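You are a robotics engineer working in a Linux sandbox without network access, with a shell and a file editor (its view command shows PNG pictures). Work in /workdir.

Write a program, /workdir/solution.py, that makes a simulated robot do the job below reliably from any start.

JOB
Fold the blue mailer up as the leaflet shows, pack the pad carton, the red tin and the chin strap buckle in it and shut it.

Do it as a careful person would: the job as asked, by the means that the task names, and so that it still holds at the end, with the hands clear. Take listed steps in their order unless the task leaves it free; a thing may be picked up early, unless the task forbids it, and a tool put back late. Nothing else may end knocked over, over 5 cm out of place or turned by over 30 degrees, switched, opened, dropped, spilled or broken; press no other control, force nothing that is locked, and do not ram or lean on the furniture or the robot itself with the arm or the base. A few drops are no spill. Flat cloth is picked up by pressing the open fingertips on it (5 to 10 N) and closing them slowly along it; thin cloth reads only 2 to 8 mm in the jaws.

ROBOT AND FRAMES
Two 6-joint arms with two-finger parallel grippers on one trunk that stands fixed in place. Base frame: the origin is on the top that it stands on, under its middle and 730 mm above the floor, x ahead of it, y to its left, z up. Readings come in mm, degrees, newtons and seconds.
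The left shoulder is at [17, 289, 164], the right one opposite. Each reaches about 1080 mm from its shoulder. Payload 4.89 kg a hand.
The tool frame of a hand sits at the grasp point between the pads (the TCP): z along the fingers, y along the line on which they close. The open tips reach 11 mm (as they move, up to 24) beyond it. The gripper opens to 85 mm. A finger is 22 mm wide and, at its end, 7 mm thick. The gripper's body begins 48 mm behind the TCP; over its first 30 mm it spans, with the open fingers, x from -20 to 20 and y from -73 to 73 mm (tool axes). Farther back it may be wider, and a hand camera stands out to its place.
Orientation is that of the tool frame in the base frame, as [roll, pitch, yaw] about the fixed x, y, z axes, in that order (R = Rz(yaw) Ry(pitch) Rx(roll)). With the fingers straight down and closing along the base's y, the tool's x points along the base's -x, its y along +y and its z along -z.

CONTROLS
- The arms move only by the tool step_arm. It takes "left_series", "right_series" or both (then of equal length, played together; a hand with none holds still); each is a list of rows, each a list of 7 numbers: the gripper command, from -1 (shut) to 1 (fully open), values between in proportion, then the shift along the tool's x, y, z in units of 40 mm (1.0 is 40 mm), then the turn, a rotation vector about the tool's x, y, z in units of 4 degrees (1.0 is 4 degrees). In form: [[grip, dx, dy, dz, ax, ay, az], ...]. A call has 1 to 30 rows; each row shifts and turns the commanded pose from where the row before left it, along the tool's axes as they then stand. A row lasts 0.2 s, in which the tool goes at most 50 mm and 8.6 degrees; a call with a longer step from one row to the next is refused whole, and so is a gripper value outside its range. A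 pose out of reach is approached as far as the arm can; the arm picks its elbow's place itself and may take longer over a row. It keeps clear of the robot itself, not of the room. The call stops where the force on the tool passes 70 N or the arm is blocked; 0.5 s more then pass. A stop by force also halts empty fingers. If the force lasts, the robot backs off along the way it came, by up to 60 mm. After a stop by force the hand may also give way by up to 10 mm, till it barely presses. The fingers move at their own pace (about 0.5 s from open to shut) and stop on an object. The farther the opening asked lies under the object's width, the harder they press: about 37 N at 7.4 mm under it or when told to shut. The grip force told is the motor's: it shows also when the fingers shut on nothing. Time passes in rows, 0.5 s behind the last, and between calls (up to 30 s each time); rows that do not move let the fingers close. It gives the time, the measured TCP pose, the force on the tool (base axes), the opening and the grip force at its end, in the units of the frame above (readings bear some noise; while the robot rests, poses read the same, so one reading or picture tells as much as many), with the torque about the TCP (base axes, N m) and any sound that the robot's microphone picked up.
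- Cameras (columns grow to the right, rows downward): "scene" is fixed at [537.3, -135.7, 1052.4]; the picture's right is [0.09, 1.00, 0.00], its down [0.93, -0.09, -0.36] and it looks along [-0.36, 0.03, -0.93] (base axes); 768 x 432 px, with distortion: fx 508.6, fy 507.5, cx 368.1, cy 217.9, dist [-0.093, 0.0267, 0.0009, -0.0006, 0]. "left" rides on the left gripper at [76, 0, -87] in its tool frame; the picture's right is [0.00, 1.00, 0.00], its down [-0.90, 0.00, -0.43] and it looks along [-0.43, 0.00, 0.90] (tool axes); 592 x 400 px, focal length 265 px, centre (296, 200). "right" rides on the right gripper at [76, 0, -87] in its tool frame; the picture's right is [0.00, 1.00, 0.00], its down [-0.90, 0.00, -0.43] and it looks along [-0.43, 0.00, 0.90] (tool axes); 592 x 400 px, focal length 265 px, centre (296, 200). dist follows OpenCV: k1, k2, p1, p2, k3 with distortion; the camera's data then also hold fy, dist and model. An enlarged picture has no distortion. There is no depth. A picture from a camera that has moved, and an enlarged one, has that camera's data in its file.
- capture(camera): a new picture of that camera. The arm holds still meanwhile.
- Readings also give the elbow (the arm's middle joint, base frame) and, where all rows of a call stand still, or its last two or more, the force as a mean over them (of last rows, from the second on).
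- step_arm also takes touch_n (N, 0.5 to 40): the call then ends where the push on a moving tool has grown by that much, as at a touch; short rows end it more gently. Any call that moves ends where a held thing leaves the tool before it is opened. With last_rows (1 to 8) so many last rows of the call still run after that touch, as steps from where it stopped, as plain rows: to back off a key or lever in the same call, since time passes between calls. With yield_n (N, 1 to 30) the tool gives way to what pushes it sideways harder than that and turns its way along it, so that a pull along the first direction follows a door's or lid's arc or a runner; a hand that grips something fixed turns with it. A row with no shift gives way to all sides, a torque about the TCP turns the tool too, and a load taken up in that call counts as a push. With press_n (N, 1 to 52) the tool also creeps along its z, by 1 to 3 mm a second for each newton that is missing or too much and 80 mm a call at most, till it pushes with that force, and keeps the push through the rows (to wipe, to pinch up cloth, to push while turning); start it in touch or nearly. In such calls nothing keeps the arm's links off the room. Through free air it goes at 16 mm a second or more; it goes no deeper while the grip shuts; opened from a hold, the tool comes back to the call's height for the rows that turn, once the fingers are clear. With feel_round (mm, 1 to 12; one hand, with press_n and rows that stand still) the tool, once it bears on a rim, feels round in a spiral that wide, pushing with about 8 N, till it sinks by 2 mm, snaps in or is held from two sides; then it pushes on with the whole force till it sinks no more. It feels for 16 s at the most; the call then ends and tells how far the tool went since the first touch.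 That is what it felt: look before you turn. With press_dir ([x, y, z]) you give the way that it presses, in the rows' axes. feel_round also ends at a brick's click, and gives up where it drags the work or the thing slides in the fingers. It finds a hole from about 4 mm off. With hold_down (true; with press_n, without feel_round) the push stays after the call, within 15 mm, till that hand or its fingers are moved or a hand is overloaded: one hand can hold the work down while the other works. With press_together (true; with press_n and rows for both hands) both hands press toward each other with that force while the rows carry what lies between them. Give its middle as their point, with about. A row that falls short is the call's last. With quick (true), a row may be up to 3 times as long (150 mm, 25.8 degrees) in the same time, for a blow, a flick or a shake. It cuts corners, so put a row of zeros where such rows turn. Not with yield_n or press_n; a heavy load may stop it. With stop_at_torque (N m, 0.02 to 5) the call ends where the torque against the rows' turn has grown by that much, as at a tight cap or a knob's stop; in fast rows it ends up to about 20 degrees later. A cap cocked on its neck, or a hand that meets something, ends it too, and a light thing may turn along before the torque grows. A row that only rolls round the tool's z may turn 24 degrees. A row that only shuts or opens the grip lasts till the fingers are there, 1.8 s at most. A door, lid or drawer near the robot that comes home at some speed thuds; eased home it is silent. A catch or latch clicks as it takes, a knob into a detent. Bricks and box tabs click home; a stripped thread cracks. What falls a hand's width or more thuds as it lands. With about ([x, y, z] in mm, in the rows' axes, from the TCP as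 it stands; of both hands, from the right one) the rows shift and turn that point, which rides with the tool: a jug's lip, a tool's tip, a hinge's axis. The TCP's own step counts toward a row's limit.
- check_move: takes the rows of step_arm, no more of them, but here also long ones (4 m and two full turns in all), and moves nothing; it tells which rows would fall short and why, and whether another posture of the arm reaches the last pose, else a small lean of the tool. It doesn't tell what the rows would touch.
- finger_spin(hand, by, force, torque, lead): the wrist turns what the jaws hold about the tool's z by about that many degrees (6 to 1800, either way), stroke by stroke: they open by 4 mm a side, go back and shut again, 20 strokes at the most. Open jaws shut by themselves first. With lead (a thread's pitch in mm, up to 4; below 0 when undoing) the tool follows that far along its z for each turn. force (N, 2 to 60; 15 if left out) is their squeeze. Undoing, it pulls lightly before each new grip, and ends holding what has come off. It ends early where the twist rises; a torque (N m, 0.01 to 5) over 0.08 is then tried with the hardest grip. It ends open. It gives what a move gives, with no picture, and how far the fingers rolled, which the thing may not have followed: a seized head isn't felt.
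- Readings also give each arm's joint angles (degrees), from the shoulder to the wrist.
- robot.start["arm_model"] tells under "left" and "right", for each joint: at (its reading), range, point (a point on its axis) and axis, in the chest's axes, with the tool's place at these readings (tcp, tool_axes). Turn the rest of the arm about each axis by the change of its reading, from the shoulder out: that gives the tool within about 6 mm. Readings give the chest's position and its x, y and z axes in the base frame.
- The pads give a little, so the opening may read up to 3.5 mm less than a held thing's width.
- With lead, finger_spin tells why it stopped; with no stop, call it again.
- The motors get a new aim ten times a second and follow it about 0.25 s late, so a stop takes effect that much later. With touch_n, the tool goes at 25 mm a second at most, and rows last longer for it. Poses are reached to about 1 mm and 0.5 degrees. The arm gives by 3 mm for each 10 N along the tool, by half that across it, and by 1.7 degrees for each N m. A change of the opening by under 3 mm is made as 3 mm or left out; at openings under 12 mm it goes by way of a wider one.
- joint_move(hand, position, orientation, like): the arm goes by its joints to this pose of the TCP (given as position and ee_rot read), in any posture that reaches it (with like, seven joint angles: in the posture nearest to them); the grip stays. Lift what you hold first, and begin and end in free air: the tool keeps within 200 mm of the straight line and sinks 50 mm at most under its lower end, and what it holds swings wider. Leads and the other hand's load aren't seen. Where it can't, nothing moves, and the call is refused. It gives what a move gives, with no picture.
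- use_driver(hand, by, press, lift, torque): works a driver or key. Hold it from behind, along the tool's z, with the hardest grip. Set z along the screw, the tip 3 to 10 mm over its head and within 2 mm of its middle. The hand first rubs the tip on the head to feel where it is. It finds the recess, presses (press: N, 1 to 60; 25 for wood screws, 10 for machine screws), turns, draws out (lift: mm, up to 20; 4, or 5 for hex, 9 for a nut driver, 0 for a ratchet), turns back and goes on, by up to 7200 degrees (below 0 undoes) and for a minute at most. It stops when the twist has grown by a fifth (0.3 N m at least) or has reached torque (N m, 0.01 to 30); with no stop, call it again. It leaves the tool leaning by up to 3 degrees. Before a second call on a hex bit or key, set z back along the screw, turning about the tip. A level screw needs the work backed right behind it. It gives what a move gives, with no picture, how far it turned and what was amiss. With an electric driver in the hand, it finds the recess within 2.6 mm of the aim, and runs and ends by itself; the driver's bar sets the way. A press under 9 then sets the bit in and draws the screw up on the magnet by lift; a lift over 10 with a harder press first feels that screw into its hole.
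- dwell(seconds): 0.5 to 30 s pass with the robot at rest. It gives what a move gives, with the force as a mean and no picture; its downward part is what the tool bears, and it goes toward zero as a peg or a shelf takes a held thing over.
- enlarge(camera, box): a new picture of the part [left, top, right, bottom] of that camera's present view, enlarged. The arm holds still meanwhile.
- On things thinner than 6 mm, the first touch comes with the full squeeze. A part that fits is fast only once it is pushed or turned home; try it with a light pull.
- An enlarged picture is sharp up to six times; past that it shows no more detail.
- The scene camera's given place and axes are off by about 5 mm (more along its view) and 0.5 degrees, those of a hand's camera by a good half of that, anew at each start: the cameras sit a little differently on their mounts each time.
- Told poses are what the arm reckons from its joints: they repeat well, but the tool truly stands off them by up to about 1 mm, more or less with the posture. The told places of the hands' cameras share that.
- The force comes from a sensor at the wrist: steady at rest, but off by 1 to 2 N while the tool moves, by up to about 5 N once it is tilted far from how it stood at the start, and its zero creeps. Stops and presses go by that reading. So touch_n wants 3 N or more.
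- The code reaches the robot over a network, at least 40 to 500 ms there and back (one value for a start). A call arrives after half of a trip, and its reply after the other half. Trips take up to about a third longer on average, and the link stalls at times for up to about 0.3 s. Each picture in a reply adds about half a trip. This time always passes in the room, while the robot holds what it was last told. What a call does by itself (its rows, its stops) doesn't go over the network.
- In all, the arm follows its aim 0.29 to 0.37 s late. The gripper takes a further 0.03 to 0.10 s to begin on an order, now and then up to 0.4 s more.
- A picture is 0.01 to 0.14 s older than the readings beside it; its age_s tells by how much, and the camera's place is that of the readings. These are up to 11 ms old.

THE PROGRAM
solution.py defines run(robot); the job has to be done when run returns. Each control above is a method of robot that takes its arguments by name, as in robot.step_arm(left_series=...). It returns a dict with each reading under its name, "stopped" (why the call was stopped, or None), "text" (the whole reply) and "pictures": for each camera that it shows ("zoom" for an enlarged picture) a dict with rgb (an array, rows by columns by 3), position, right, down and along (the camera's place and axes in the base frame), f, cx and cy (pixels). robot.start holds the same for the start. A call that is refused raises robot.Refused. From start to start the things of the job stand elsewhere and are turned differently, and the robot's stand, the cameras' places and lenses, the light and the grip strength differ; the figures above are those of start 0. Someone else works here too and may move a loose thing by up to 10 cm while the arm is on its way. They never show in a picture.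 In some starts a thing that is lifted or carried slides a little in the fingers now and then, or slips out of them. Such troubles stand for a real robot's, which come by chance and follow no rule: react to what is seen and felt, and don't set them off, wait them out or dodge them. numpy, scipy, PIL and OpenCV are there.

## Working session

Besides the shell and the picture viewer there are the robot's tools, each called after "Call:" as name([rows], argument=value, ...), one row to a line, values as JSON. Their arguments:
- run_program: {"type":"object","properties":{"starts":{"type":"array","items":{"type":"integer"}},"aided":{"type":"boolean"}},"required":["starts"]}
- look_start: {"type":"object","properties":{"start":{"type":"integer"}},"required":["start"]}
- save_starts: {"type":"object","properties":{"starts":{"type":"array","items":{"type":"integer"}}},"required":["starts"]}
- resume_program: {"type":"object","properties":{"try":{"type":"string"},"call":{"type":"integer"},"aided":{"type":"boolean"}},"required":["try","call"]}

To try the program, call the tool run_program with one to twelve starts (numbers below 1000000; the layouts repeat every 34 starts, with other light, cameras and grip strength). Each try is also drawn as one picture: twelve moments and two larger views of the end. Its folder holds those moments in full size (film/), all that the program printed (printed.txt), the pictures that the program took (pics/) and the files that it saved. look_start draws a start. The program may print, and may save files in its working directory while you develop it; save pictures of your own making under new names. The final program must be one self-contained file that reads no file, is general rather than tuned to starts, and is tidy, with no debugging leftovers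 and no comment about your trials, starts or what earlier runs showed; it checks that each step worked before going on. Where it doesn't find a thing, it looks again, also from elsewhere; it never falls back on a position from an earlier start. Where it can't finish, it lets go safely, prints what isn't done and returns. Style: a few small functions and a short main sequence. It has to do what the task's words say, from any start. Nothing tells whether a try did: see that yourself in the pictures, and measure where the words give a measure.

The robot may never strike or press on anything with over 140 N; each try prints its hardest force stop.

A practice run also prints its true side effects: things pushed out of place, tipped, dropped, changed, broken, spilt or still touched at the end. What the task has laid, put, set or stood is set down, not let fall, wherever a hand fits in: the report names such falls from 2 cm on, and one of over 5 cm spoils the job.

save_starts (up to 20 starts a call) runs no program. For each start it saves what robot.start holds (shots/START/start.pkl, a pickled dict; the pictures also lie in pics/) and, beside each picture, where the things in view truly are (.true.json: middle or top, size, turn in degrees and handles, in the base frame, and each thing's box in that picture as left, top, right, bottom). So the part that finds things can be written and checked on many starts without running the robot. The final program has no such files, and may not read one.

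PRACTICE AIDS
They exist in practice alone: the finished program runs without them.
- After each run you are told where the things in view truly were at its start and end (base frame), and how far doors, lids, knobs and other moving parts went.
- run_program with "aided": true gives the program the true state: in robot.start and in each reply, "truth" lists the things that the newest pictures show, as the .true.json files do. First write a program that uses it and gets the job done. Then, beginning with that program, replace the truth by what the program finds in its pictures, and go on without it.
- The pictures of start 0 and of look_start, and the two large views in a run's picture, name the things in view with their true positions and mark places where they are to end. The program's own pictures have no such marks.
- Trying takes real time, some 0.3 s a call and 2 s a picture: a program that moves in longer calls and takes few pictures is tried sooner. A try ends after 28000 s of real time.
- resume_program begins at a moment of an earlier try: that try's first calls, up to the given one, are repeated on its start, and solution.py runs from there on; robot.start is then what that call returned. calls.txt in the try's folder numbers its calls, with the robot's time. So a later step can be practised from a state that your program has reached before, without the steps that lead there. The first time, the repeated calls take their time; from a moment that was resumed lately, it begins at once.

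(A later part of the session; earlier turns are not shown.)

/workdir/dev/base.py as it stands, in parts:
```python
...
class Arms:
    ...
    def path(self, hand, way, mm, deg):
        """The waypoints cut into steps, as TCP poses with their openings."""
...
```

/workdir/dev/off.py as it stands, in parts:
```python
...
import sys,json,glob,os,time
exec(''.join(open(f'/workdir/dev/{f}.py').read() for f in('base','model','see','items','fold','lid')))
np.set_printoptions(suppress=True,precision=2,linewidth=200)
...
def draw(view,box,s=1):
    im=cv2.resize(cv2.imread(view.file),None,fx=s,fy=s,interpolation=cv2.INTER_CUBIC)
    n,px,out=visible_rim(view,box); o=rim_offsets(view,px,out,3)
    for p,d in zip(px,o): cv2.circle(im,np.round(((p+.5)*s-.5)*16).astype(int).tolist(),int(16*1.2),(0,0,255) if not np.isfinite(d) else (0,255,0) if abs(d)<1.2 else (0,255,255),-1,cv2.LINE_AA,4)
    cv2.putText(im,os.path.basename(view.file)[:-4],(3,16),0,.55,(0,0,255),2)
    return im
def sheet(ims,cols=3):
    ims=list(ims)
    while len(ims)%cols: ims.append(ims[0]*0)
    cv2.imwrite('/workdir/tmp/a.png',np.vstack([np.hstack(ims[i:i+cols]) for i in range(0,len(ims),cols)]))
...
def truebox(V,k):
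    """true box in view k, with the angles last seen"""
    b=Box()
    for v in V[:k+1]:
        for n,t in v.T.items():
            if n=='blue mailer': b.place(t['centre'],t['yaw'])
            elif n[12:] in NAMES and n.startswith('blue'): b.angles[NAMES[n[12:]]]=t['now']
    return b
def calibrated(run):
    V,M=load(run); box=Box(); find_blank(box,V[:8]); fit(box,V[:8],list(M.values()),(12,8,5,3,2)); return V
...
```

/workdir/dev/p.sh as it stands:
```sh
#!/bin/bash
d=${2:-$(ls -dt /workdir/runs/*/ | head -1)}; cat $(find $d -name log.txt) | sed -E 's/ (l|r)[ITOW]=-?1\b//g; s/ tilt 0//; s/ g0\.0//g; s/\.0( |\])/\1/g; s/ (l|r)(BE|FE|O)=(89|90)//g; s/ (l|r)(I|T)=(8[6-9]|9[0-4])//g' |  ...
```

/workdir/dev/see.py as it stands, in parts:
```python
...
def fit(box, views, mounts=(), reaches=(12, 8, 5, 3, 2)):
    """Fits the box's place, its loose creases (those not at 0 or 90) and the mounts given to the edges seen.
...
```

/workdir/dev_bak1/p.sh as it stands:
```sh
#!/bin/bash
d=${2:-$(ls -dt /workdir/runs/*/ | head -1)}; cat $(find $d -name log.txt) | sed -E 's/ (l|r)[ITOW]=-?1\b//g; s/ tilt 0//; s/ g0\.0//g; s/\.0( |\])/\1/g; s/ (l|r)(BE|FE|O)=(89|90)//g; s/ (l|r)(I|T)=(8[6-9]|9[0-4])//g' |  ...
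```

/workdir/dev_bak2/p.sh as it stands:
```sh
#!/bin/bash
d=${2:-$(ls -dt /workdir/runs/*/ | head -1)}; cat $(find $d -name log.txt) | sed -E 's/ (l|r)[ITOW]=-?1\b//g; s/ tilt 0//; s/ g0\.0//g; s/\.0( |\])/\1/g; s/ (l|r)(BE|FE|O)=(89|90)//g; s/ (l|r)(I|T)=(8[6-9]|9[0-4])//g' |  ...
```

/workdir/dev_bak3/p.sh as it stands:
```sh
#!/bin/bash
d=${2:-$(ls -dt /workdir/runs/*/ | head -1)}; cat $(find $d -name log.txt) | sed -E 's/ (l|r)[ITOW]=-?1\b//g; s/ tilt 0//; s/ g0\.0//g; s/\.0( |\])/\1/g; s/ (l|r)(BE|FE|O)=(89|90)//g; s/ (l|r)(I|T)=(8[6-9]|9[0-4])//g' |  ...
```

Call:
run_program(starts=[35,41,46,53], aided=true)

```text
start 35: the program ran to its end; ended at 1065 s after 427 calls; force stops 0; side effects: none; picture: runs/045_start35/film.png
truly, at the start (base frame, mm): blue mailer middle [194.0, -32.0, 2.0], turned 75.0 degrees; blue mailer inside top [191.0, -31.0, 3.0], turned 75.0 degrees; red tin middle [192.0, 347.0, 9.0], turned 174.0 degrees; chin strap buckle middle [277.0, 378.0, 8.0], turned 140.0 degrees; vice screw bar middle [380.0, 528.0, 216.0], turned to -0.0 degrees (shut 0.0, open 200.0); vice jaw middle [380.0, 603.0, 240.0], slid to -0.0 (shut 0.0, open 80.0); sanding block middle [710.0, 728.0, 185.0], turned -6.0 degrees; blue mailer right front ear middle [308.0, 56.0, 2.0], turned to -0.0 degrees (shut 90.0, open 0.0); blue mailer front wall middle [279.0, -55.0, 2.0], turned to 0.0 degrees (shut 90.0, open 0.0)
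truly, at the end (base frame, mm): blue mailer middle [262.0, -61.0, 2.0], turned -76.0 degrees; pad carton middle [283.0, -112.0, 12.0], turned 19.0 degrees; blue mailer inside top [265.0, -60.0, 3.0], turned -76.0 degrees; red tin middle [278.0, -7.0, 12.0], turned -66.0 degrees; chin strap buckle middle [251.0, -52.0, 11.0], turned 17.0 degrees; vice screw bar middle [380.0, 528.0, 216.0], turned to -0.0 degrees (shut 0.0, open 200.0); blue mailer right wall top middle [283.0, -149.0, 64.0], turned to 91.5 degrees (shut 90.0, open 0.0); vice jaw middle [380.0, 603.0, 240.0], slid to -0.0 (shut 0.0, open 80.0); blue mailer right outer wall middle [284.0, -152.0, 33.0], turned to 89.6 degrees (shut 90.0, open 0.0); blue mailer right lid wing middle [283.0, -141.0, 39.0], turned to 89.1 degrees (shut 90.0, open 0.0); blue mailer right inner wall middle [282.0, -145.0, 33.0], turned to 87.8 degrees (shut 90.0, open 0.0); blue mailer right front ear middle [252.0, -156.0, 32.0], turned to 89.5 degrees (shut 90.0, open 0.0); blue mailer lid middle [262.0, -61.0, 62.0], turned to 91.5 degrees (shut 90.0, open 0.0); blue mailer back wall middle [316.0, -48.0, 33.0], turned to 90.9 degrees (shut 90.0, open 0.0); blue mailer left wall top middle [240.0, 26.0, 65.0], turned to 84.8 degrees (shut 90.0, open 0.0); blue mailer tuck flap middle [209.0, -74.0, 32.0], turned to 88.1 degrees (shut 90.0, open 0.0)
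truly, parts that move: vice screw bar turns from 0 (shut) to 200 (open) degrees: -0 at the start, -0 to -0 on the way, -0 at the end; vice jaw slides from 0 (shut) to 80 (open) mm: -0 at the start, -0 to -0 on the way, -0 at the end; blue mailer right front ear turns from 90 (shut) to 0 (open) degrees: -0 at the start, -27.1 to 149.5 on the way, 89.5 at the end; blue mailer front wall turns from 90 (shut) to 0 (open) degrees: 0 at the start, 0 to 146.2 on the way, 89.3 at the end; blue mailer right inner wall turns from 90 (shut) to 0 (open) degrees: 0 at the start, 0 to 100.3 on the way, 87.8 at the end; blue mailer right wall top turns from 90 (shut) to 0 (open) degrees: 0 at the start, 0 to 99.4 on the way, 91.5 at the end; blue mailer left front ear turns from 90 (shut) to 0 (open) degrees: -0 at the start, -27.1 to 144.4 on the way, 89.5 at the end; blue mailer right outer wall turns from 90 (shut) to 0 (open) degrees: -0 at the start, -0.3 to 90.4 on the way, 89.6 at the end
The mailer is folded, packed and shut.

start 41: the program ran to its end; ended at 903 s after 405 calls; force stops 0; side effects: none; picture: runs/045_start41/film.png
truly, at the start (base frame, mm): blue mailer middle [163.0, -19.0, 2.0], turned 77.0 degrees; pad carton middle [116.0, -305.0, 9.0], turned 159.0 degrees; blue mailer inside top [159.0, -18.0, 3.0], turned 77.0 degrees; red tin middle [106.0, 224.0, 9.0], turned 50.0 degrees; chin strap buckle middle [332.0, 166.0, 8.0], turned 38.0 degrees; vice screw bar middle [380.0, 528.0, 216.0], turned to -0.0 degrees (shut 0.0, open 200.0); vice jaw middle [380.0, 602.0, 240.0], slid to -0.0 (shut 0.0, open 80.0); sanding block middle [710.0, 728.0, 185.0], turned -6.0 degrees
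truly, at the end (base frame, mm): blue mailer middle [262.0, -61.0, 2.0], turned -76.0 degrees; pad carton middle [275.0, -114.0, 12.0], turned 18.0 degrees; blue mailer inside top [266.0, -60.0, 3.0], turned -76.0 degrees; red tin middle [270.0, 3.0, 12.0], turned -20.0 degrees; chin strap buckle middle [249.0, -55.0, 11.0], turned 15.0 degrees; vice screw bar middle [380.0, 528.0, 216.0], turned to -0.0 degrees (shut 0.0, open 200.0); blue mailer right wall top middle [283.0, -149.0, 65.0], turned to 89.5 degrees (shut 90.0, open 0.0); vice jaw middle [380.0, 602.0, 240.0], slid to -0.0 (shut 0.0, open 80.0); blue mailer right outer wall middle [284.0, -152.0, 33.0], turned to 89.6 degrees (shut 90.0, open 0.0); blue mailer right lid wing middle [283.0, -141.0, 39.0], turned to 89.1 degrees (shut 90.0, open 0.0); blue mailer right inner wall middle [282.0, -145.0, 34.0], turned to 89.8 degrees (shut 90.0, open 0.0); blue mailer right front ear middle [252.0, -156.0, 32.0], turned to 89.5 degrees (shut 90.0, open 0.0); blue mailer lid middle [262.0, -61.0, 62.0], turned to 91.5 degrees (shut 90.0, open 0.0); blue mailer back wall middle [316.0, -48.0, 33.0], turned to 90.9 degrees (shut 90.0, open 0.0); blue mailer left wall top middle [240.0, 27.0, 65.0], turned to 85.7 degrees (shut 90.0, open 0.0); blue mailer tuck flap middle [210.0, -74.0, 32.0], turned to 88.1 degrees (shut 90.0, open 0.0)
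truly, parts that move: vice screw bar turns from 0 (shut) to 200 (open) degrees: -0 at the start, -0 to -0 on the way, -0 at the end; vice jaw slides from 0 (shut) to 80 (open) mm: -0 at the start, -0 to -0 on the way, -0 at the end; blue mailer right front ear turns from 90 (shut) to 0 (open) degrees: -0 at the start, -24.9 to 145.2 on the way, 89.5 at the end; blue mailer right inner wall turns from 90 (shut) to 0 (open) degrees: 0 at the start, 0 to 109.9 on the way, 89.8 at the end; blue mailer right wall top turns from 90 (shut) to 0 (open) degrees: 0 at the start, 0 to 99.3 on the way, 89.5 at the end; blue mailer right outer wall turns from 90 (shut) to 0 (open) degrees: -0 at the start, -0 to 90.4 on the way, 89.6 at the end; blue mailer right back ear turns from 90 (shut) to 0 (open) degrees: 0 at the start, -28.2 to 143.2 on the way, 89.5 at the end; blue mailer front wall turns from 90 (shut) to 0 (open) degrees: 0 at the start, 0 to 145.5 on the way, 89.3 at the end
The mailer is folded, packed and shut.

start 46: the program ran to its end; ended at 685 s after 319 calls; force stops 1, the hardest at 70 N; side effects: none; picture: runs/045_start46/film.png
truly, at the start (base frame, mm): blue mailer middle [210.0, 54.0, 2.0], turned 118.0 degrees; pad carton middle [127.0, -238.0, 9.0], turned -128.0 degrees; blue mailer inside top [207.0, 52.0, 3.0], turned 118.0 degrees; red tin middle [213.0, 283.0, 9.0], turned 141.0 degrees; vice jaw middle [380.0, 552.0, 240.0], slid to -0.0 (shut 0.0, open 80.0); vice screw bar middle [380.0, 478.0, 216.0], turned to -0.0 degrees (shut 0.0, open 200.0); sanding block middle [710.0, 678.0, 185.0], turned -6.0 degrees; blue mailer left front ear middle [340.0, -8.0, 2.0], turned to -0.0 degrees (shut 90.0,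 open 0.0); blue mailer front wall middle [288.0, 95.0, 2.0], turned to 0.0 degrees (shut 90.0, open 0.0); blue mailer left outer wall middle [268.0, -57.0, 2.0], turned to -0.0 degrees (shut 90.0, open 0.0); blue mailer left wall top middle [284.0, -88.0, 2.0], turned to 0.0 degrees (shut 90.0, open 0.0); blue mailer left inner wall middle [300.0, -118.0, 2.0], turned to 0.0 degrees (shut 90.0, open 0.0); masking tape middle [615.0, 838.0, 183.0], turned -90.0 degrees; left finishing bench drawer middle [671.0, 746.0, 48.0], slid to 0.0 (shut 0.0, open 415.0); blue mailer right front ear middle [234.0, 196.0, 2.0], turned to -0.0 degrees (shut 90.0, open 0.0); blue mailer left back ear middle [187.0, -88.0, 2.0], turned to 0.0 degrees (shut 90.0, open 0.0)
truly, at the end (base frame, mm): blue mailer middle [280.0, -60.0, 2.0], turned -71.0 degrees; pad carton middle [258.0, -357.0, 9.0], turned -127.0 degrees; blue mailer inside top [284.0, -58.0, 3.0], turned -71.0 degrees; red tin middle [213.0, 283.0, 9.0], turned 141.0 degrees; blue mailer tuck flap middle [386.0, -23.0, 195.0], turned to -0.0 degrees (shut 90.0, open 0.0); blue mailer right lid wing middle [398.0, -130.0, 115.0], turned to 0.0 degrees (shut 90.0, open 0.0); blue mailer lid middle [364.0, -31.0, 115.0], turned to -0.5 degrees (shut 90.0, open 0.0); blue mailer right inner wall middle [315.0, -160.0, 69.0], turned to 68.9 degrees (shut 90.0, open 0.0); blue mailer left lid wing middle [330.0, 69.0, 115.0], turned to 0.5 degrees (shut 90.0, open 0.0); blue mailer right wall top middle [324.0, -187.0, 53.0], turned to 38.2 degrees (shut 90.0, open 0.0); blue mailer right back ear middle [350.0, -136.0, 37.0], turned to 79.1 degrees (shut 90.0, open 0.0); blue mailer right front ear middle [277.0, -157.0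, 34.0], turned to 86.4 degrees (shut 90.0, open 0.0); blue mailer front wall middle [224.0, -79.0, 33.0], turned to 84.1 degrees (shut 90.0, open 0.0); blue mailer right outer wall middle [317.0, -167.0, 26.0], turned to 49.2 degrees (shut 90.0, open 0.0); blue mailer back wall middle [342.0, -38.0, 32.0], turned to 74.5 degrees (shut 90.0, open 0.0); blue mailer left front ear middle [183.0, 28.0, 31.0], turned to -8.6 degrees (shut 90.0, open 0.0)
truly, parts that move: vice jaw slides from 0 (shut) to 80 (open) mm: -0 at the start, -0 to -0 on the way, -0 at the end; vice screw bar turns from 0 (shut) to 200 (open) degrees: -0 at the start, -0 to -0 on the way, -0 at the end; blue mailer left front ear turns from 90 (shut) to 0 (open) degrees: -0 at the start, -21.6 to -0 on the way, -8.6 at the end; blue mailer front wall turns from 90 (shut) to 0 (open) degrees: 0 at the start, 0 to 144.3 on the way, 84.1 at the end; blue mailer left outer wall turns from 90 (shut) to 0 (open) degrees: -0 at the start, -0 to 18.7 on the way, 4.4 at the end; blue mailer left wall top turns from 90 (shut) to 0 (open) degrees: 0 at the start, -0.7 to 1.2 on the way, 0.8 at the end; blue mailer left inner wall turns from 90 (shut) to 0 (open) degrees: 0 at the start, 0 to 1.2 on the way, 0.8 at the end; left finishing bench drawer slides from 0 (shut) to 415 (open) mm: 0 at the start, 0 to 0 on the way, 0 at the end
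Interrupted: stopped in row 2 (left hand): the force on the tool passed its limit at 70 N (the readings are from after the stop); the commanded pose is now the measured one
Interrupted: the mailer is not where it should be
Stopped: the fold does not show. Not done: rolling a side wall in, packing the pad carton, packing the red tin, packing the chin strap buckle, folding a wing, folding the tuck, folding a wing, shutting the lid

start 53: the program ran to its end; ended at 1024 s after 409 calls; force stops 0; side effects: none; picture: runs/045_start53/film.png
truly, at the start (base frame, mm): blue mailer middle [235.0, 5.0, 2.0], turned 86.0 degrees; pad carton middle [194.0, -347.0, 9.0], turned 107.0 degrees; blue mailer inside top [231.0, 5.0, 3.0], turned 86.0 degrees; red tin middle [348.0, 203.0, 9.0], turned 27.0 degrees; chin strap buckle middle [209.0, 327.0, 8.0], turned -52.0 degrees; vice screw bar middle [430.0, 478.0, 216.0], turned to -0.0 degrees (shut 0.0, open 200.0); vice jaw middle [430.0, 553.0, 240.0], slid to -0.0 (shut 0.0, open 80.0); sanding block middle [760.0, 678.0, 185.0], turned -6.0 degrees; blue mailer left front ear middle [314.0, -116.0, 2.0], turned to -0.0 degrees (shut 90.0, open 0.0); blue mailer front wall middle [322.0, -1.0, 2.0], turned to 0.0 degrees (shut 90.0, open 0.0); blue mailer left inner wall middle [222.0, -189.0, 2.0], turned to 0.0 degrees (shut 90.0, open 0.0); blue mailer left wall top middle [224.0, -155.0, 2.0], turned to 0.0 degrees (shut 90.0, open 0.0); blue mailer left outer wall middle [227.0, -120.0, 2.0], turned to -0.0 degrees (shut 90.0, open 0.0)
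truly, at the end (base frame, mm): blue mailer middle [308.0, -61.0, 2.0], turned -76.0 degrees; pad carton middle [320.0, -112.0, 12.0], turned -161.0 degrees; blue mailer inside top [312.0, -60.0, 3.0], turned -76.0 degrees; red tin middle [314.0, 2.0, 12.0], turned 153.0 degrees; chin strap buckle middle [295.0, -54.0, 11.0], turned -163.0 degrees; vice screw bar middle [430.0, 478.0, 216.0], turned to -0.0 degrees (shut 0.0, open 200.0); vice jaw middle [430.0, 553.0, 240.0], slid to -0.0 (shut 0.0, open 80.0); blue mailer right wall top middle [330.0, -148.0, 65.0], turned to 88.5 degrees (shut 90.0, open 0.0); blue mailer right outer wall middle [331.0, -152.0, 33.0], turned to 89.6 degrees (shut 90.0, open 0.0); blue mailer right lid wing middle [329.0, -140.0, 39.0], turned to 90.4 degrees (shut 90.0, open 0.0); blue mailer right inner wall middle [329.0, -145.0, 34.0], turned to 90.8 degrees (shut 90.0, open 0.0); blue mailer right front ear middle [299.0, -156.0, 32.0], turned to 89.5 degrees (shut 90.0, open 0.0); blue mailer lid middle [309.0, -61.0, 62.0], turned to 91.5 degrees (shut 90.0, open 0.0); blue mailer back wall middle [363.0, -47.0, 33.0], turned to 90.9 degrees (shut 90.0, open 0.0); blue mailer left wall top middle [287.0, 27.0, 65.0], turned to 86.9 degrees (shut 90.0, open 0.0); blue mailer tuck flap middle [256.0, -74.0, 32.0], turned to 88.1 degrees (shut 90.0, open 0.0)
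truly, parts that move: vice screw bar turns from 0 (shut) to 200 (open) degrees: -0 at the start, -0 to -0 on the way, -0 at the end; vice jaw slides from 0 (shut) to 80 (open) mm: -0 at the start, -0 to -0 on the way, -0 at the end; blue mailer left front ear turns from 90 (shut) to 0 (open) degrees: -0 at the start, -27.9 to 145.3 on the way, 89.5 at the end; blue mailer front wall turns from 90 (shut) to 0 (open) degrees: 0 at the start, 0 to 146.9 on the way, 89.3 at the end; blue mailer left inner wall turns from 90 (shut) to 0 (open) degrees: 0 at the start, 0 to 110.7 on the way, 92.4 at the end; blue mailer left wall top turns from 90 (shut) to 0 (open) degrees: 0 at the start, -0.8 to 90.8 on the way, 86.9 at the end; blue mailer left outer wall turns from 90 (shut) to 0 (open) degrees: -0 at the start, -0 to 91.1 on the way, 89.6 at the end; blue mailer right front ear turns from 90 (shut) to 0 (open) degrees: -0 at the start, -27.9 to 144.4 on the way, 89.5 at the end
The mailer is folded, packed and shut.
```

```bash
cd /workdir; dev/p.sh 190 runs/045_start46 | grep -v "^  MOVED\|find " | sed -n 8,80p
```

```text
#41 LOOK r t=93 mv 2.3 0.65/283 err [-0.6 0.1] -0.6 | M[210 54 2] 118 
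#51 pry t=114 r[-27.6 -78.8 63.4] F[-3.2 -5.3 10] | M[210 53 2] 117 F=80
#67 CHECK r t=149 mv 12.2 0.85/242 err [-1.5 0.7] -0.6 front=84:26/40 | M[208 48 2] 115 F=84 lFE=-8 rFE=-8
== raising the back wall
#71 gripped t=158 r[-27 -58.6 30.8] F[0.1 0.5 0.3] g2.8 | M[206 48 2] 114 F=85 lFE=-8 rFE=-8
#77 LOOK r t=176 mv 2.9 0.82/243 err [1.9 0] -0.3 | M[270 -59 2] -72 F=84 lFE=-8 rFE=-8
#99 CHECK r t=236 mv 1.8 0.80/196 err [1.2 0.3] -0.7 back=84:45/67 | M[270 -60 2] -72 B=84 F=81 lBE=-11 rBE=-11 rFE=-8
== turning the ears in
#105 LOOK r t=247 mv 0.4 0.65/195 err [1.4 0.5] -0.8 | M[270 -60 2] -72 B=84 F=81 lBE=-11 lFE=-8
#125 CHECK r t=296 mv 9.8 0.87/234 err [1.4 0.3] 0.1 front ear=88:19/22 back ear=81:17/20 | M[274 -59 2] -70 B=79 F=72 lid=-1 rBE=80 rFE=87
== turning the ears in
#130 LOOK l t=307 mv 0.3 0.55/226 err [1.6 0.5] 0.1 | M[274 -59 2] -70 B=79 F=72 lid=-1 rBE=80 rFE=87
  STOP 133 stopped in row 2 (left hand): the force on the tool passed its limit at 70 N (the readings are from after the stop); the commanded pose is n
PRINT Interrupted: stopped in row 2 (left hand): the force on the tool passed its limit at 70 N (the readings are from after the stop); the commanded pose is now the measured one
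#140 CHECK l t=328 mv 2 0.73/276 err [1.3 0.7] -0.4 front ear=100:5/23 back ear=97:8/24 | M[274 -60 2] -70 B=78 F=77 lBE=-11 lFE=-6 lid=-1 rBE=80 rFE=87
== rolling a side wall in
#145 gripped t=340 r[27.9 -58.4 34.4] F[-0.7 -1 1.7] g2.8 | M[276 -61 2] -70 tilt 1 B=77 F=85 lFE=-6 lid=-1 rBE=80 rFE=87
#151 LOOK l t=357 mv None 0.42/268 err [0.3 -4.3] -0.4 | M[275 -55 8] -70 tilt 4 B=75 F=85 lFE=-9 lid=-1 rBE=80 rFE=87 rO=4
#153 LOOK l t=360 mv 3.3 0.45/258 err [1.4 -1.4] -0.2 | M[276 -56 5] -70 tilt 2 B=75 F=86 lFE=-9 lid=-1 rBE=80 rFE=87 rO=3
#160 LOOK l t=373 mv 1.5 0.56/273 err [2.1 -0.6] -0.2 | M[276 -58 2] -70 B=84 F=86 lFE=-9 rBE=80 rFE=87
#170 rolled t=402 l[-90.3 0.1 1.9] F[-10.5 -3.8 41.3] | M[276 -59 2] -70 B=84 F=86 lBE=-9 lFE=-9 lO=6 rBE=79 rFE=87
#174 ridge t=411 l[-89 -0 10.8] F[-0.4 0.1 0.1] | M[276 -59 2] -70 B=84 F=86 lBE=-9 lFE=-9 lO=4 rBE=79 rFE=87
#178 ridge t=417 l[-88.9 -22.2 16.3] F[-0.4 0.3 0.5] | M[275 -59 2] -70 B=84 F=86 lBE=-9 lFE=-9 lO=4 rBE=79 rFE=87
#182 ridge t=424 l[-88.5 14.4 19.4] F[-0.3 0.1 0.8] | M[276 -59 2] -70 B=83 F=86 lBE=-9 lFE=-9 lO=4 rBE=79 rFE=87
#189 CHECK l t=435 mv 1.5 0.80/179 err [1.2 -0.6] -0.2 outer=90:0/19 back=83:20/20 | M[276 -59 2] -70 B=83 F=84 lBE=-9 lFE=-9 lO=4 rBE=79 rFE=87
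== rolling a side wall in
#193 gripped t=444 l[-27.7 -58.6 35] F[-0.4 -0.5 1.4] g2.8 | M[277 -59 2] -70 B=82 F=85 lBE=-9 lFE=-9 lO=4 rBE=79 rFE=87
#199 LOOK r t=460 mv 1.2 0.65/197 err [0.5 0.4] -0.3 | M[277 -59 2] -70 B=77 F=86 lBE=-9 lFE=-9 lO=4 rBE=79 rFE=86
  STOP 209 stopped in row 6 (right hand): the held thing left the tool; the commanded pose is now the measured one
  STOP 210 stopped in row 3 (right hand): the held thing left the tool; the commanded pose is now the measured one
#211 rolled t=496 r[89.4 1 28.2] F[-7.2 -2.6 16.8] g37.2 | M[277 -59 2] -70 B=80 F=86 lFE=-9 lO=4 rBE=88 rI=43 rO=86 rT=72
  STOP 212 stopped in row 6 (right hand): the held thing left the tool; the commanded pose is now the measured one
#216 ridge t=509 r[89.9 0.2 66.6] F[1.1 -5.1 17.7] g34.1 | M[277 -59 2] -70 B=80 F=86 lFE=-9 lO=4 rBE=80 rFE=87 rI=37 rO=54 rT=74
#220 ridge t=516 r[90.8 -22 65.9] F[4.8 -7.7 27.5] g30.7 | M[277 -59 2] -70 B=80 F=86 lFE=-9 lO=4 rBE=79 rFE=87 rI=34 rO=52 rT=77
#224 ridge t=522 r[90.5 15.4 66.1] F[4.1 -5.6 27.6] g30.7 | M[277 -59 2] -70 B=79 F=86 lFE=-9 lO=4 rBE=78 rFE=87 rI=36 rO=51 rT=76
#231 CHECK r t=532 mv None 0.36/98 err [1.5 -0.6] -0.3 outer=90:3/19 | M[276 -58 2] -70 B=78 F=84 lBE=-9 rBE=80 rFE=87 rI=22 rO=50 rT=44
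#233 CHECK r t=534 mv None 0.14/124 err [1.5 -0.6] -0.3 outer=90:2/18 | M[276 -58 2] -70 B=78 F=84 lBE=-9 rBE=80 rFE=87 rI=22 rO=50 rT=44
#235 LOOK r t=536 mv 2.2 0.59/183 err [1.3 1.4] -0.4 | M[276 -58 2] -70 B=78 F=84 lBE=-9 rBE=80 rFE=87 rI=22 rO=50 rT=44
#240 gripped t=546 l[-26.9 -58.4 34.8] F[-1 -0.5 1] g2.8 | M[277 -58 2] -71 tilt 1 B=78 F=86 lBE=-9 lFE=-9 lO=4 rBE=80 rFE=87 rI=22 rO=50
#246 LOOK r t=562 mv None 0.10/259 err [-0.7 0.4] 0.6 | M[278 -57 2] -71 B=75 F=86 lBE=-9 lFE=-9 lO=4 rBE=79 rFE=86 rO=48
#248 LOOK r t=564 mv None 0.08/256 err [-0.7 0.4] 0.6 | M[278 -57 2] -71 B=75 F=86 lBE=-9 lFE=-9 lO=4 rBE=79 rFE=86 rO=48
#250 LOOK r t=566 mv 3.1 0.52/190 err [1.4 1.8] 0.2 | M[278 -58 2] -71 B=75 F=86 lBE=-9 lFE=-9 lO=4 rBE=79 rFE=86 rO=48
#260 rolled t=595 r[92.8 1.7 16.5] F[10.1 -1.3 26.6] g9.3 | M[278 -60 2] -71 B=78 F=86 lFE=-9 lO=4 rI=123 rT=56
#264 ridge t=603 r[86.2 -1.1 70.6] F[-1.5 -3 17.2] | M[278 -59 2] -71 B=78 F=86 lFE=-9 lO=4 rBE=82 rFE=87 rI=79 rO=51 rT=36
#268 ridge t=609 r[88.5 -21.7 69.4] F[-2 -7.2 26.3] | M[279 -59 2] -71 B=78 F=86 lFE=-9 lO=4 rBE=83 rFE=87 rI=80 rO=51 rT=36
#272 ridge t=615 r[88.6 15.9 69.3] F[-2.1 -8.2 26.9] | M[279 -59 2] -71 B=79 F=86 lFE=-9 lO=4 rBE=82 rFE=87 rI=80 rO=51 rT=36
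#279 CHECK r t=626 mv None 0.22/116 err [0.4 2.8] 0.2 outer=90:0/18 | M[279 -59 2] -71 B=79 F=84 lBE=-9 rBE=80 rFE=87 rI=70 rO=50 rT=38
#281 CHECK r t=628 mv None 0.13/122 err [0.4 2.8] 0.2 outer=90:0/18 | M[279 -59 2] -71 B=79 F=84 lBE=-9 rBE=80 rFE=87 rI=70 rO=50 rT=38
#283 LOOK r t=629 mv None 0.28/210 err [0.4 2.8] 0.2 | M[279 -59 2] -71 B=79 F=84 lBE=-9 rBE=80 rFE=87 rI=70 rO=50 rT=38
#285 LOOK r t=632 mv None 0.28/209 err [0.4 2.8] 0.2 | M[279 -59 2] -71 B=79 F=84 lBE=-9 rBE=80 rFE=87 rI=70 rO=50 rT=38
#287 LOOK r t=634 mv 1.9 0.50/205 err [1.2 1.5] 0 | M[279 -59 2] -71 B=79 F=84 lFE=-9 rBE=80 rFE=87 rI=70 rO=50 rT=38
#292 gripped t=644 l[-27.2 -58.9 34.4] F[-0.6 -1.3 0.9] g2.8 | M[280 -59 2] -71 tilt 1 B=78 F=85 lBE=-9 lFE=-9 lO=4 rBE=80 rFE=87 rI=70 rO=50
#298 LOOK r t=660 mv None 0.11/262 err [0.2 1.5] 0 | M[280 -59 2] -71 B=74 F=86 lBE=-9 lFE=-9 lO=4 rFE=86 rI=69 rO=49
#300 LOOK r t=662 mv None 0.08/260 err [0.2 1.5] 0 | M[280 -59 2] -71 B=74 F=86 lBE=-9 lFE=-9 lO=4 rFE=86 rI=69 rO=49
#302 LOOK r t=664 mv None 0.12/250 err [0.2 1.5] 0 | M[280 -59 2] -71 B=74 F=86 lBE=-9 lFE=-9 lO=4 rBE=79 rFE=86 rI=69 rO=49
#304 LOOK r t=667 mv None 0.10/208 err [0.2 1.5] 0 | M[280 -59 2] -71 B=74 F=86 lBE=-9 lFE=-9 lO=4 rBE=79 rFE=86 rI=69 rO=49
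#306 LOOK r t=669 mv None 0.09/275 err [0.2 2.5] 0 | M[280 -60 2] -71 B=74 F=86 lBE=-9 lFE=-9 lO=4 rFE=86 rI=69 rO=49
PRINT Interrupted: the mailer is not where it should be
#311 CHECK r t=677 mv None 0.12/114 err [0.2 2.5] 0 outer=90:1/21 | M[280 -60 2] -71 B=74 F=84 lBE=-9 rBE=79 rFE=86 rI=69 rO=49 rT=38
#313 CHECK r t=679 mv None 0.11/125 err [0.2 2.5] 0 outer=90:0/18 | M[280 -60 2] -71 B=74 F=84 lBE=-9 rBE=79 rFE=86 rI=69 rO=49 rT=38
#315 LOOK r t=681 mv None 0.27/206 err [0.2 2.5] 0 | M[280 -60 2] -71 B=74 F=84 lBE=-9 rBE=79 rFE=86 rI=69 rO=49 rT=38
#317 LOOK r t=683 mv None 0.42/210 err [0.2 2.5] 0 | M[280 -60 2] -71 B=74 F=84 lBE=-9 rBE=79 rFE=86 rI=69 rO=49 rT=38
#319 LOOK r t=685 mv 2.5 0.47/206 err [2 1.7] -0.3 | M[280 -60 2] -71 B=74 F=84 lFE=-9 rBE=79 rFE=86 rI=69 rO=49 rT=38
PRINT Stopped: the fold does not show. Not done: rolling a side wall in, packing the pad carton, packing the red tin, packing the chin strap buckle, folding a wing, folding the tuck, folding
045_start46
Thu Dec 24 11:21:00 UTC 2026
```

```bash
cd /workdir; dev/p.sh 150 runs/045_start41 | grep -v "find " | sed -E 's/\| M\[.*\] -?[0-9]+ /| /' | awk '/== packing the pad/{f=1} f'
```

```text
== packing the pad carton
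hold pad carton [ 116. -307.    0.  430.   35.] 80 [ 277. -340.    0.  460.   35.]
#237 gripped 38.8 t=544 r[181.6 -230.3 14.4] F[-0.8 0.6 -0.9] g78.8 | F=89
  MOVED 238 pad carton [118.0, -303.0, 14] 159 -> [277.0, -332.0, 38] -168 0
  MOVED 239 pad carton [277.0, -332.0, 38] -168 -> [277.0, -332.0, 25] -168 0
  MOVED 240 pad carton [277.0, -332.0, 25] -168 -> [277.0, -332.0, 10] -168 0
   set [ 278.1 -337.6   10.8] 78.3
   in box at [262.1 -84.3] 85.89047749093021
hold pad carton [ 280.  -337.     0.    14.5   15. ] 48 None
#252 gripped 38.9 t=578 r[258.2 -84.3 8.8] F[-1.1 1 -1.4] g46.8 | B=89 F=89 lid=-1
  MOVED 253 pad carton [279.0, -333.0, 13] -169 -> [289.0, -246.0, 124] -34 0
  MOVED 254 pad carton [289.0, -246.0, 124] -34 -> [283.0, -83.0, 39] 18 0
  MOVED 255 pad carton [283.0, -83.0, 39] 18 -> [282.0, -84.0, 27] 18 0
  MOVED 256 pad carton [282.0, -84.0, 27] 18 -> [283.0, -83.0, 12] 18 0
   set [284.1 -82.9   7. ] 46.8
#260 push from t=599 r[-16.8 1 9.1] F[0.8 0.5 0.3] | B=89 F=89 lid=-1
  MOVED 261 pad carton [283.0, -83.0, 12] 18 -> [293.0, -113.0, 12] 21 0
#261 pushed t=602 r[-17 0.8 8.8] F[1.1 0.4 0] | B=89 F=89 lid=-1
#265 LOOK r t=606 mv 0.4 0.89/116 err [0.4 0.1] -0.5 | B=89 lid=-1
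   in box at [53.1  1.2] 91.95250960140294
== packing the red tin
hold red tin [105 225   0 260  15] 44 None
#273 gripped 39.6 t=622 l[-325.9 -69.8 8.5] F[0.3 -0 -0.7] g44.1 | M[276 -62 2] -71
  MOVED 274 red tin [106.0, 223.0, 14] 50 -> [291.0, -30.0, 41] -12 0
  MOVED 275 red tin [291.0, -30.0, 41] -12 -> [291.0, -30.0, 30] -12 0
  MOVED 276 red tin [291.0, -30.0, 30] -12 -> [292.0, -31.0, 13] -12 0
   set [294.4 -29.9   8.4] 44.1
  MOVED 280 blue mailer [276.0, -62.0, 2] -71 -> [280.0, -68.0, 2] -73 0
  MOVED 280 pad carton [293.0, -113.0, 12] 21 -> [296.0, -121.0, 12] 19 0
#280 push from t=639 l[11.8 27.6 11.7] F[-0.2 -0.3 0.3] | B=89 F=89
  MOVED 281 red tin [296.0, -32.0, 12] -14 -> [287.0, -2.0, 12] -15 0
#281 pushed t=641 l[12.2 27.5 11.3] F[0.1 0.2 -0.1] | B=89 F=89
#285 LOOK l t=646 mv 11.8 0.88/153 err [-0.2 1] 0.4 | B=89 F=89 tuck flap=1
   in box at [-62.   26.6] 73.61306231567391
== packing the chin strap buckle
hold chin strap buckle [297.  280.    0.  263.5  15. ] 37 None
#292 gripped 38.9 t=658 l[-327 115.3 7.6] F[0.4 0.1 -0.6] g37.2 | tuck flap=1
  MOVED 293 chin strap buckle [299.0, 279.0, 12] 84 -> [270.0, -62.0, 40] 17 0
  MOVED 294 chin strap buckle [270.0, -62.0, 40] 17 -> [270.0, -63.0, 28] 17 0
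  MOVED 295 chin strap buckle [270.0, -63.0, 28] 17 -> [271.0, -63.0, 12] 17 0
   set [270.1 -63.    7.1] 36.8
#300 LOOK l t=674 mv 0.3 0.90/115 err [-0.1 1] 0.5 | B=89 tuck flap=1
   in box at [-8.3 -6.9] 89.51611433550181
== folding a wing
#305 gripped t=685 r[27.1 -58.7 35.4] F[0.2 1.1 -1] g2.7 | tilt 3 B=90 F=89
  MOVED 306 blue mailer [281.0, -68.0, 5] -74 -> [261.0, -60.0, 5] -128 3
  MOVED 306 pad carton [298.0, -121.0, 15] 19 -> [228.0, -104.0, 15] -36 3
  MOVED 306 red tin [290.0, -3.0, 16] -17 -> [318.0, -25.0, 16] -71 3
  MOVED 306 chin strap buckle [271.0, -63.0, 14] 15 -> [259.0, -47.0, 14] -39 3
#309 LOOK l t=693 mv 1.9 0.52/118 err [-0.6 1.6] -0.1 | tilt 3 B=90 F=89 tuck flap=1
#312 wing t=705 l[-46.8 46 109.5] F[-4.5 -2.7 -2.9] g38 | tilt 2 F=88 lW=144 lid=-1
#314 wing top t=711 l[-47 51.3 110] F[-3.9 -3.7 -3.2] g20.4 | tilt 1 F=88 lW=155 lid=-3
#321 CHECK l t=726 mv 2 0.87/110 err [0.6 0.3] 0.3 wing=92:12/15 | B=89 lW=90 lid=-1 tuck flap=1
== folding the tuck
#325 gripped t=735 l[-27.7 -59 35.1] F[-0.5 -1.3 -0.2] g2.7 | tilt 2 B=90 F=89 lW=90
  MOVED 326 pad carton [228.0, -105.0, 15] -35 -> [290.0, -109.0, 14] 34 2
  MOVED 326 red tin [314.0, -24.0, 16] -72 -> [246.0, 3.0, 15] -3 2
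  MOVED 326 chin strap buckle [257.0, -47.0, 14] -38 -> [247.0, -59.0, 13] 31 2
#329 LOOK r t=742 mv 4.2 0.64/111 err [-1.7 -1.1] 0.4 | tilt 2 B=90 F=89 lW=90 tuck flap=1
#333 tuck gripped t=751 r[51.9 62.8 195.2] F[-2.4 -0.5 -3.7] g2.7 | tilt 2 B=89 F=89 lW=90 lid=-5 tuck flap=1
#334 tuck top t=758 r[51.3 43 166.1] F[-3.1 -2.1 5.3] g2.7 | F=86 lW=90 lid=3 tuck flap=117
#343 CHECK r t=778 mv 1.7 0.89/148 err [0.2 -0.7] 0 tuck=68:40/43 | B=89 lW=90 tuck flap=67
== folding a wing
#348 gripped t=788 l[-28 -58.9 34.5] F[-1.1 -0 -0.2] g2.7 | tilt 3 B=89 F=89 lW=90
#352 LOOK r t=793 mv 5 0.67/151 err [-2.4 -2.1] 0.8 | tilt 3 B=90 F=89 lW=90 tuck flap=67
#355 wing t=805 r[46.2 46.1 109.3] F[-0.8 0.4 -3.2] g38 | tilt 2 F=88 lid=-1 rW=144 tuck flap=67
#357 wing top t=811 r[46.1 52.1 109.4] F[-1.4 0.6 -3.3] g19.9 | tilt 1 F=88 lid=-2 rW=156 tuck flap=67
#364 CHECK r t=826 mv 2.5 0.95/140 err [0 -0.1] -0.2 wing=92:14/14 | B=90 lW=90 lid=-1 rW=91 tuck flap=67
== shutting the lid
#369 gripped t=837 l[-27.6 -59.2 34.4] F[-1.5 0 0.1] g2.7 | tilt 2 B=90 F=89 lW=90
  MOVED 370 pad carton [288.0, -109.0, 15] 36 -> [274.0, -114.0, 16] 18 3
  MOVED 370 red tin [245.0, 3.0, 16] -1 -> [268.0, 5.0, 16] -18 3
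  MOVED 370 chin strap buckle [244.0, -60.0, 14] 33 -> [248.0, -54.0, 14] 15 3
#374 LOOK l t=846 mv 1.5 0.96/138 err [-0.4 -0] 0.1 | B=90 lW=90 rW=91 tuck flap=66
#377 ridge held t=853 l[-96.4 -15.6 63] F[-4.6 -6.1 34.3] r[291.8 99.9 251.8] F[-0.1 1.4 0] | B=90 F=89 lW=90 rW=91 tuck flap=66
#379 LOOK r t=855 mv 0.7 0.91/138 err [-0.2 -0.6] -0 | B=90 F=89 lW=90 rW=91 tuck flap=66
#382 over t=862 r[14.3 53.1 176.8] F[-3 1.1 -2.1] g50.4 | B=90 F=89 lW=90 rW=91 tuck flap=66
#383 shut (5, 70, 12) t=864 r[14.3 37 172.4] F[-2.8 1.9 -1.5] g36.3 | B=90 F=89 lW=90 lid=4 rW=91 tuck flap=69
#384 shut (15, 72, 14) t=865 r[14.9 19.1 165.5] F[-3.4 2.3 0.7] g36.3 | B=91 F=89 lW=90 lid=11 rW=91 tuck flap=75
#385 shut (30, 80, 18) t=867 r[14.6 -4.3 148.2] F[-1.5 3.2 1] g36.8 | F=89 lW=90 lid=26 rW=91 tuck flap=84
#386 shut (42, 92, 22) t=868 r[14.8 -17.8 128.9] F[-0.5 1 2.6] g36.3 | F=89 lW=90 lid=39 rW=91 tuck flap=95
#387 shut (52, 106, 26) t=870 r[14.6 -24.3 112.1] F[1.7 -1.2 2.5] g36.3 | F=89 lW=90 lid=50 rW=91 tuck flap=105
#388 shut (58, 114, 28) t=871 r[14.4 -26.6 102.2] F[1.4 -2.7 4.2] g31.9 | F=89 lW=90 lid=56 rW=91 tuck flap=114
  STOP 389 stopped in row 2 (right hand): the held thing left the tool; the commanded pose is now the measured one
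#390 shut (64, 112, 26) t=874 r[14.5 -30.9 93.3] F[1.9 -0.9 1.7] g32.3 | F=89 lW=90 lid=62 rW=91 tuck flap=112
#391 shut (69, 107, 23) t=875 r[15 -35.9 86.4] F[1.4 -1.4 1.8] g32.3 | F=89 lW=90 lid=67 rW=91 tuck flap=107
#392 shut (73, 101, 20) t=876 r[14.9 -39.8 79.9] F[2.2 -0.1 1.1] g31.9 | F=89 lW=90 lid=72 rW=91 tuck flap=103
#393 down t=880 r[15.1 -57.1 69.8] F[-0.4 1.1 1.6] g50 | F=89 lW=89 lid=86 tuck flap=94
#396 pressed t=886 r[15.3 -42.1 64.8] F[0.2 1.3 1.9] | F=89 lW=89 lid=89 rW=89 tuck flap=90
#397 pressed t=889 r[15.3 -41.8 61.3] F[1.2 -0.6 11.8] | F=89 lW=89 lid=92 tuck flap=88
#404 CHECK r t=900 mv 1.5 0.97/91 err [-0.1 -0.3] -0.1 lid=92:2/2 | B=91 lid=92 rW=89 tuck flap=88
PRINT The mailer is folded, packed and shut.
real 890.3925018310547 902.5
045_start41
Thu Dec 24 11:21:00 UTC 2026
```

```bash
cd /workdir; cat dev/kin.py; for r in runs/045_start{35,41,53}; do dev/p.sh 400 $r | grep "CHECK\|survey" | sed -E 's/\|.*//; s/ t=[0-9]+//' ; done; for r in runs/045_start{35,41,53}; do dev/p.sh 400 $r | grep "LOOK" | sed -E 's/\|.*//' | awk '{printf "%s(%s) ", $7,$6}'; echo; done
```

```text
import numpy as np
A=np.array
def ik(hand,p,R,flip=False):
    """points of the arm (base frame) and its joint angles for a TCP pose, None if out of reach"""
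    s=1 if hand=='right' else -1
    b=A([60.,-420*s,164.]); w=p-R[:,2]*242; d=w-b; r=np.hypot(d[0],d[1])
    if r<135: return None
    az=np.arctan2(d[1],d[0])-s*np.arcsin(134/r)
    e=A([np.cos(az),np.sin(az),0]); n=s*A([-np.sin(az),np.cos(az),0]); up=A([0,0,1.])
    k=np.cross(n,R[:,2])*(-s); 
    if np.linalg.norm(k)<1e-6: return None
    k=k/np.linalg.norm(k)*(-1 if flip else 1)
    w1=w-100*k; x,z=(w1-b)@e,w1[2]-164; D=np.hypot(x,z)
    c=(D*D-425**2-392.2**2)/(2*425*392.2)
    if abs(c)>1: return None
    q3=np.arccos(c); q2=np.arctan2(x,z)-np.arctan2(392.2*np.sin(q3),425+392.2*c)
    el=b+425*(np.sin(q2)*e+np.cos(q2)*up)
    q4=np.degrees(q2+q3+np.arctan2(k@up,k@e)); q4=(q4+80)%360-80
    q5=np.degrees(np.arccos(np.clip(R[:,2]@n,-1,1)))*(-1 if flip else 1)
    q6=np.degrees(np.arctan2(R[:,1]@k,-R[:,0]@k))*s
    q=A([np.degrees(az)*s,np.degrees(q2),np.degrees(q3),q4,q5,q6])
    caps=[(b-[0,0,150],b+[0,0,10],66),(b,b+150*n,62),(b+138*n,el+138*n,52),(el+150*n,el+5*n,62),(el+7*n,w1-127*n,44),
          (w1-162*n,w1-70*n,42),(w1-20*k,w1+40*k,42),(w-20*R[:,2],p-R[:,2]*105,42)]
    return q,caps
def segdist(a,b,c,d):
    t=np.linspace(0,1,12)[:,None]; P=a+(b-a)*t; v=d-c
    u=np.clip((P-c)@v/(v@v),0,1)[:,None]; return np.linalg.norm(P-c-u*v,axis=1).min()
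def handcaps(p,R):
    L=lambda *x:p+R@A(x,float)
    return [(L(0,-48,-68),L(0,48,-68),20),(L(0,0,-50),L(0,0,10),16),(L(40,0,-120),L(78,0,-92),18),(L(-48,0,-130),L(-48,0,-110),20)]
POLE=[(A([0,0,0.]),A([0,0,60.]),55),(A([0,0,0.]),A([0,0,1000.]),22)]
def clear(c1,c2):
    return min((segdist(a,b,c,d)-r-s,i,j) for i,(a,b,r) in enumerate(c1) for j,(c,d,s) in enumerate(c2))
if __name__=='__main__':
    from scipy.spatial.transform import Rotation as Rot
    np.set_printoptions(suppress=True,precision=1)
    for h,p,e,q in [('left',[287.8,118.2,171.1],[-150,.1,174.2],[10.7,-25.5,141.5,118.9,60.1,5.6]),('right',[424.4,-20.1,170.4],[150,.1,173.9],[21.2,2.4,124.3,141.6,63.7,30.7]),('left',[548.7,116.8,269.4],[180,0,180],[18.3,10,90.5,100.5,90,18.3])]:
        print(ik(h,A(p),Rot.from_euler('xyz',e,degrees=True).as_matrix())[0],q)
survey 0.842534504391468 1594 [194.9 -31.3   0. ] 74.86284375002283 [ 1.1  0.6 -3.1 -0.2 -0.3 -0.1] [-3.   2.5 -1.3 -0.2 -0.1 -0.1]
#49 CHECK r mv 8.7 0.80/241 err [-0.4 2.6] -0.4 front=86:29/41 
#81 CHECK r mv 2.6 0.79/195 err [0.4 1.5] -0.2 back=84:45/67 
#107 CHECK r mv 5.4 0.87/238 err [0.8 1.4] 0.3 front ear=88:21/24 back ear=83:18/20 
#132 CHECK l mv 1.6 0.93/266 err [1.2 0.1] -0.5 front ear=85:22/23 back ear=84:19/20 
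#171 CHECK l mv 1.2 0.91/192 err [1.1 -0.2] 0.2 outer=90:15/19 back=88:28/31 
#202 CHECK r mv 2.3 0.84/117 err [0.9 0.8] 0.1 outer=90:15/19 
#342 CHECK l mv 2.5 0.80/116 err [0.1 1.1] 0.4 wing=84:3/11 
#364 CHECK r mv 2.1 0.86/146 err [-0.1 1.8] 0.5 tuck=68:39/43 
#385 CHECK r mv 2.9 0.85/135 err [0.6 1.4] -0.2 wing=85:4/11 
#426 CHECK r mv 1.2 0.95/91 err [-0.1 0.9] 0 lid=92:2/2 
survey 0.8234139960758666 1529 [163.2 -18.5   0. ] 76.73101500507572 [ 1.   0.7  2.   0.   0.2 -0.1] [-1.2  2.9  0.6 -0.3  0.1 -0.1]
#77 CHECK r mv 4.3 0.83/242 err [0.4 0.3] 0.4 front=85:22/39 
#109 CHECK r mv 2.5 0.79/197 err [0.4 -0.1] -0.1 back=84:45/66 
#135 CHECK r mv 0.9 0.87/238 err [0 0.6] -0 front ear=85:21/23 back ear=84:18/20 
#160 CHECK l mv 2.3 0.94/260 err [1.1 1] 0.5 front ear=85:21/23 back ear=84:18/20 
#199 CHECK l mv 0.8 0.91/190 err [0.3 0.9] 0.5 outer=90:16/18 back=88:26/31 
#230 CHECK r mv 1.8 0.85/117 err [0.3 0.3] -0.4 outer=90:15/20 
#321 CHECK l mv 2 0.87/110 err [0.6 0.3] 0.3 wing=92:12/15 
#343 CHECK r mv 1.7 0.89/148 err [0.2 -0.7] 0 tuck=68:40/43 
#364 CHECK r mv 2.5 0.95/140 err [0 -0.1] -0.2 wing=92:14/14 
#404 CHECK r mv 1.5 0.97/91 err [-0.1 -0.3] -0.1 lid=92:2/2 
survey 0.7721984078383344 1633 [234.3   4.    0. ] 86.2525097416312 [ 1.6 -0.9  0.7 -0.3  0.4  0.4] [-1.4  2.8 -2.9 -0.1  0.4 -0.2]
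#64 CHECK r mv 4.1 0.76/240 err [-0.9 -1.1] 0.2 front=86:26/40 
#96 CHECK r mv 2.4 0.77/201 err [-0.3 -0.5] 0.4 back=85:44/69 
#122 CHECK r mv 0.9 0.86/234 err [-0.1 -0.9] 0.3 front ear=85:18/23 back ear=84:17/20 
#147 CHECK l mv 1.5 0.90/264 err [-0.3 -0.8] -0.4 front ear=85:17/23 back ear=84:18/20 
#186 CHECK l mv 0.4 0.89/194 err [0.3 -0.4] -0.6 outer=90:15/19 back=88:27/31 
#217 CHECK r mv 1.5 0.86/116 err [-1 -1.2] 0.3 outer=90:16/19 
#325 CHECK l mv 2.4 0.93/149 err [-0.6 0.3] 0.2 wing=91:15/15 
#347 CHECK r mv 1.9 0.93/152 err [-1.4 -1.1] 0.1 tuck=68:41/43 
#368 CHECK r mv 2.8 0.96/177 err [-0.7 -0.6] 0.2 wing=92:13/14 
#408 CHECK r mv 1.7 0.98/111 err [-0.4 -0.6] -0.2 lid=97:22/22 
0.74/282(1.9) 0.85/244(3.4) 0.65/195(0.6) 0.56/227(2.2) 0.74/267(4.6) 0.74/278(0.9) 0.84/217(2) 0.83/116(0.7) 0.89/158(13.4) 0.80/119(0.5) 0.85/117(1.6) 0.52/121(6.8) 0.70/109(3.9) 0.64/146(3.5) 0.92/146(1.6) 0.82/153(1.5) 
0.74/284(0.5) 0.86/243(2.5) 0.64/198(0.3) 0.58/216(1.2) 0.75/264(3.3) 0.75/278(0.8) 0.83/216(2.1) 0.89/116(0.4) 0.88/153(11.8) 0.90/115(0.3) 0.52/118(1.9) 0.64/111(4.2) 0.67/151(5) 0.96/138(1.5) 0.91/138(0.7) 
0.58/284(0.7) 0.81/241(0.9) 0.63/197(0.3) 0.54/223(0.8) 0.74/269(2.4) 0.72/279(0.4) 0.81/215(2.5) 0.90/117(0.5) 0.83/121(1.1) 0.88/116(0.4) 0.54/116(3.1) 0.67/112(4.7) 0.70/146(5) 0.91/140(1.7) 0.91/141(0.3) 
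```

```bash
cd /workdir; dev/p.sh 200 runs/045_start35 | grep "CHECK" | tail -4; dev/p.sh 200 runs/045_start53 | grep "CHECK" | tail -4; cat > tmp/v7.py <<'E'
import sys; sys.path[:0]=['/workdir/dev']
from off import *
ims=[]
for run,calls in(('045_start35',(342,385,426)),('045_start41',(321,364,404))):
    V=calibrated(run); TT=[json.loads(l)[0] for l in open(f'/workdir/runs/{run}/truth.txt')]
    for c in calls:
        k=TT.index(c); b=truebox(V,k); fit(b,[V[k]],reaches=(3,2)); ims.append(draw(V[k],b,2)[60:560,250:950])
sheet(ims,3)
E
python3 tmp/v7.py
```

```text
#342 CHECK l t=863 mv 2.5 0.80/116 err [0.1 1.1] 0.4 wing=84:3/11 | M[257 -65 2] -128 B=90 lT=85 lW=91 lid=-1
#364 CHECK r t=921 mv 2.1 0.86/146 err [-0.1 1.8] 0.5 tuck=68:39/43 | M[261 -61 2] -58 B=89 lT=85 lW=91 tuck flap=67
#385 CHECK r t=975 mv 2.9 0.85/135 err [0.6 1.4] -0.2 wing=85:4/11 | M[260 -61 2] -58 B=90 lT=85 lW=91 lid=-1 rW=92 tuck flap=67
#426 CHECK r t=1062 mv 1.2 0.95/91 err [-0.1 0.9] 0 lid=92:2/2 | M[262 -61 2] -76 B=91 lT=85 lid=92 rW=89 tuck flap=88
#325 CHECK l t=825 mv 2.4 0.93/149 err [-0.6 0.3] 0.2 wing=91:15/15 | M[307 -61 2] -128 B=89 lW=90 lid=-1
#347 CHECK r t=882 mv 1.9 0.93/152 err [-1.4 -1.1] 0.1 tuck=68:41/43 | M[307 -60 2] -58 B=89 lW=90 tuck flap=67
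#368 CHECK r t=937 mv 2.8 0.96/177 err [-0.7 -0.6] 0.2 wing=92:13/14 | M[307 -60 2] -58 B=90 lW=90 lid=-1 rW=90 tuck flap=66
#408 CHECK r t=1021 mv 1.7 0.98/111 err [-0.4 -0.6] -0.2 lid=97:22/22 | M[308 -61 2] -76 B=91 lid=92 rW=90 tuck flap=88
```

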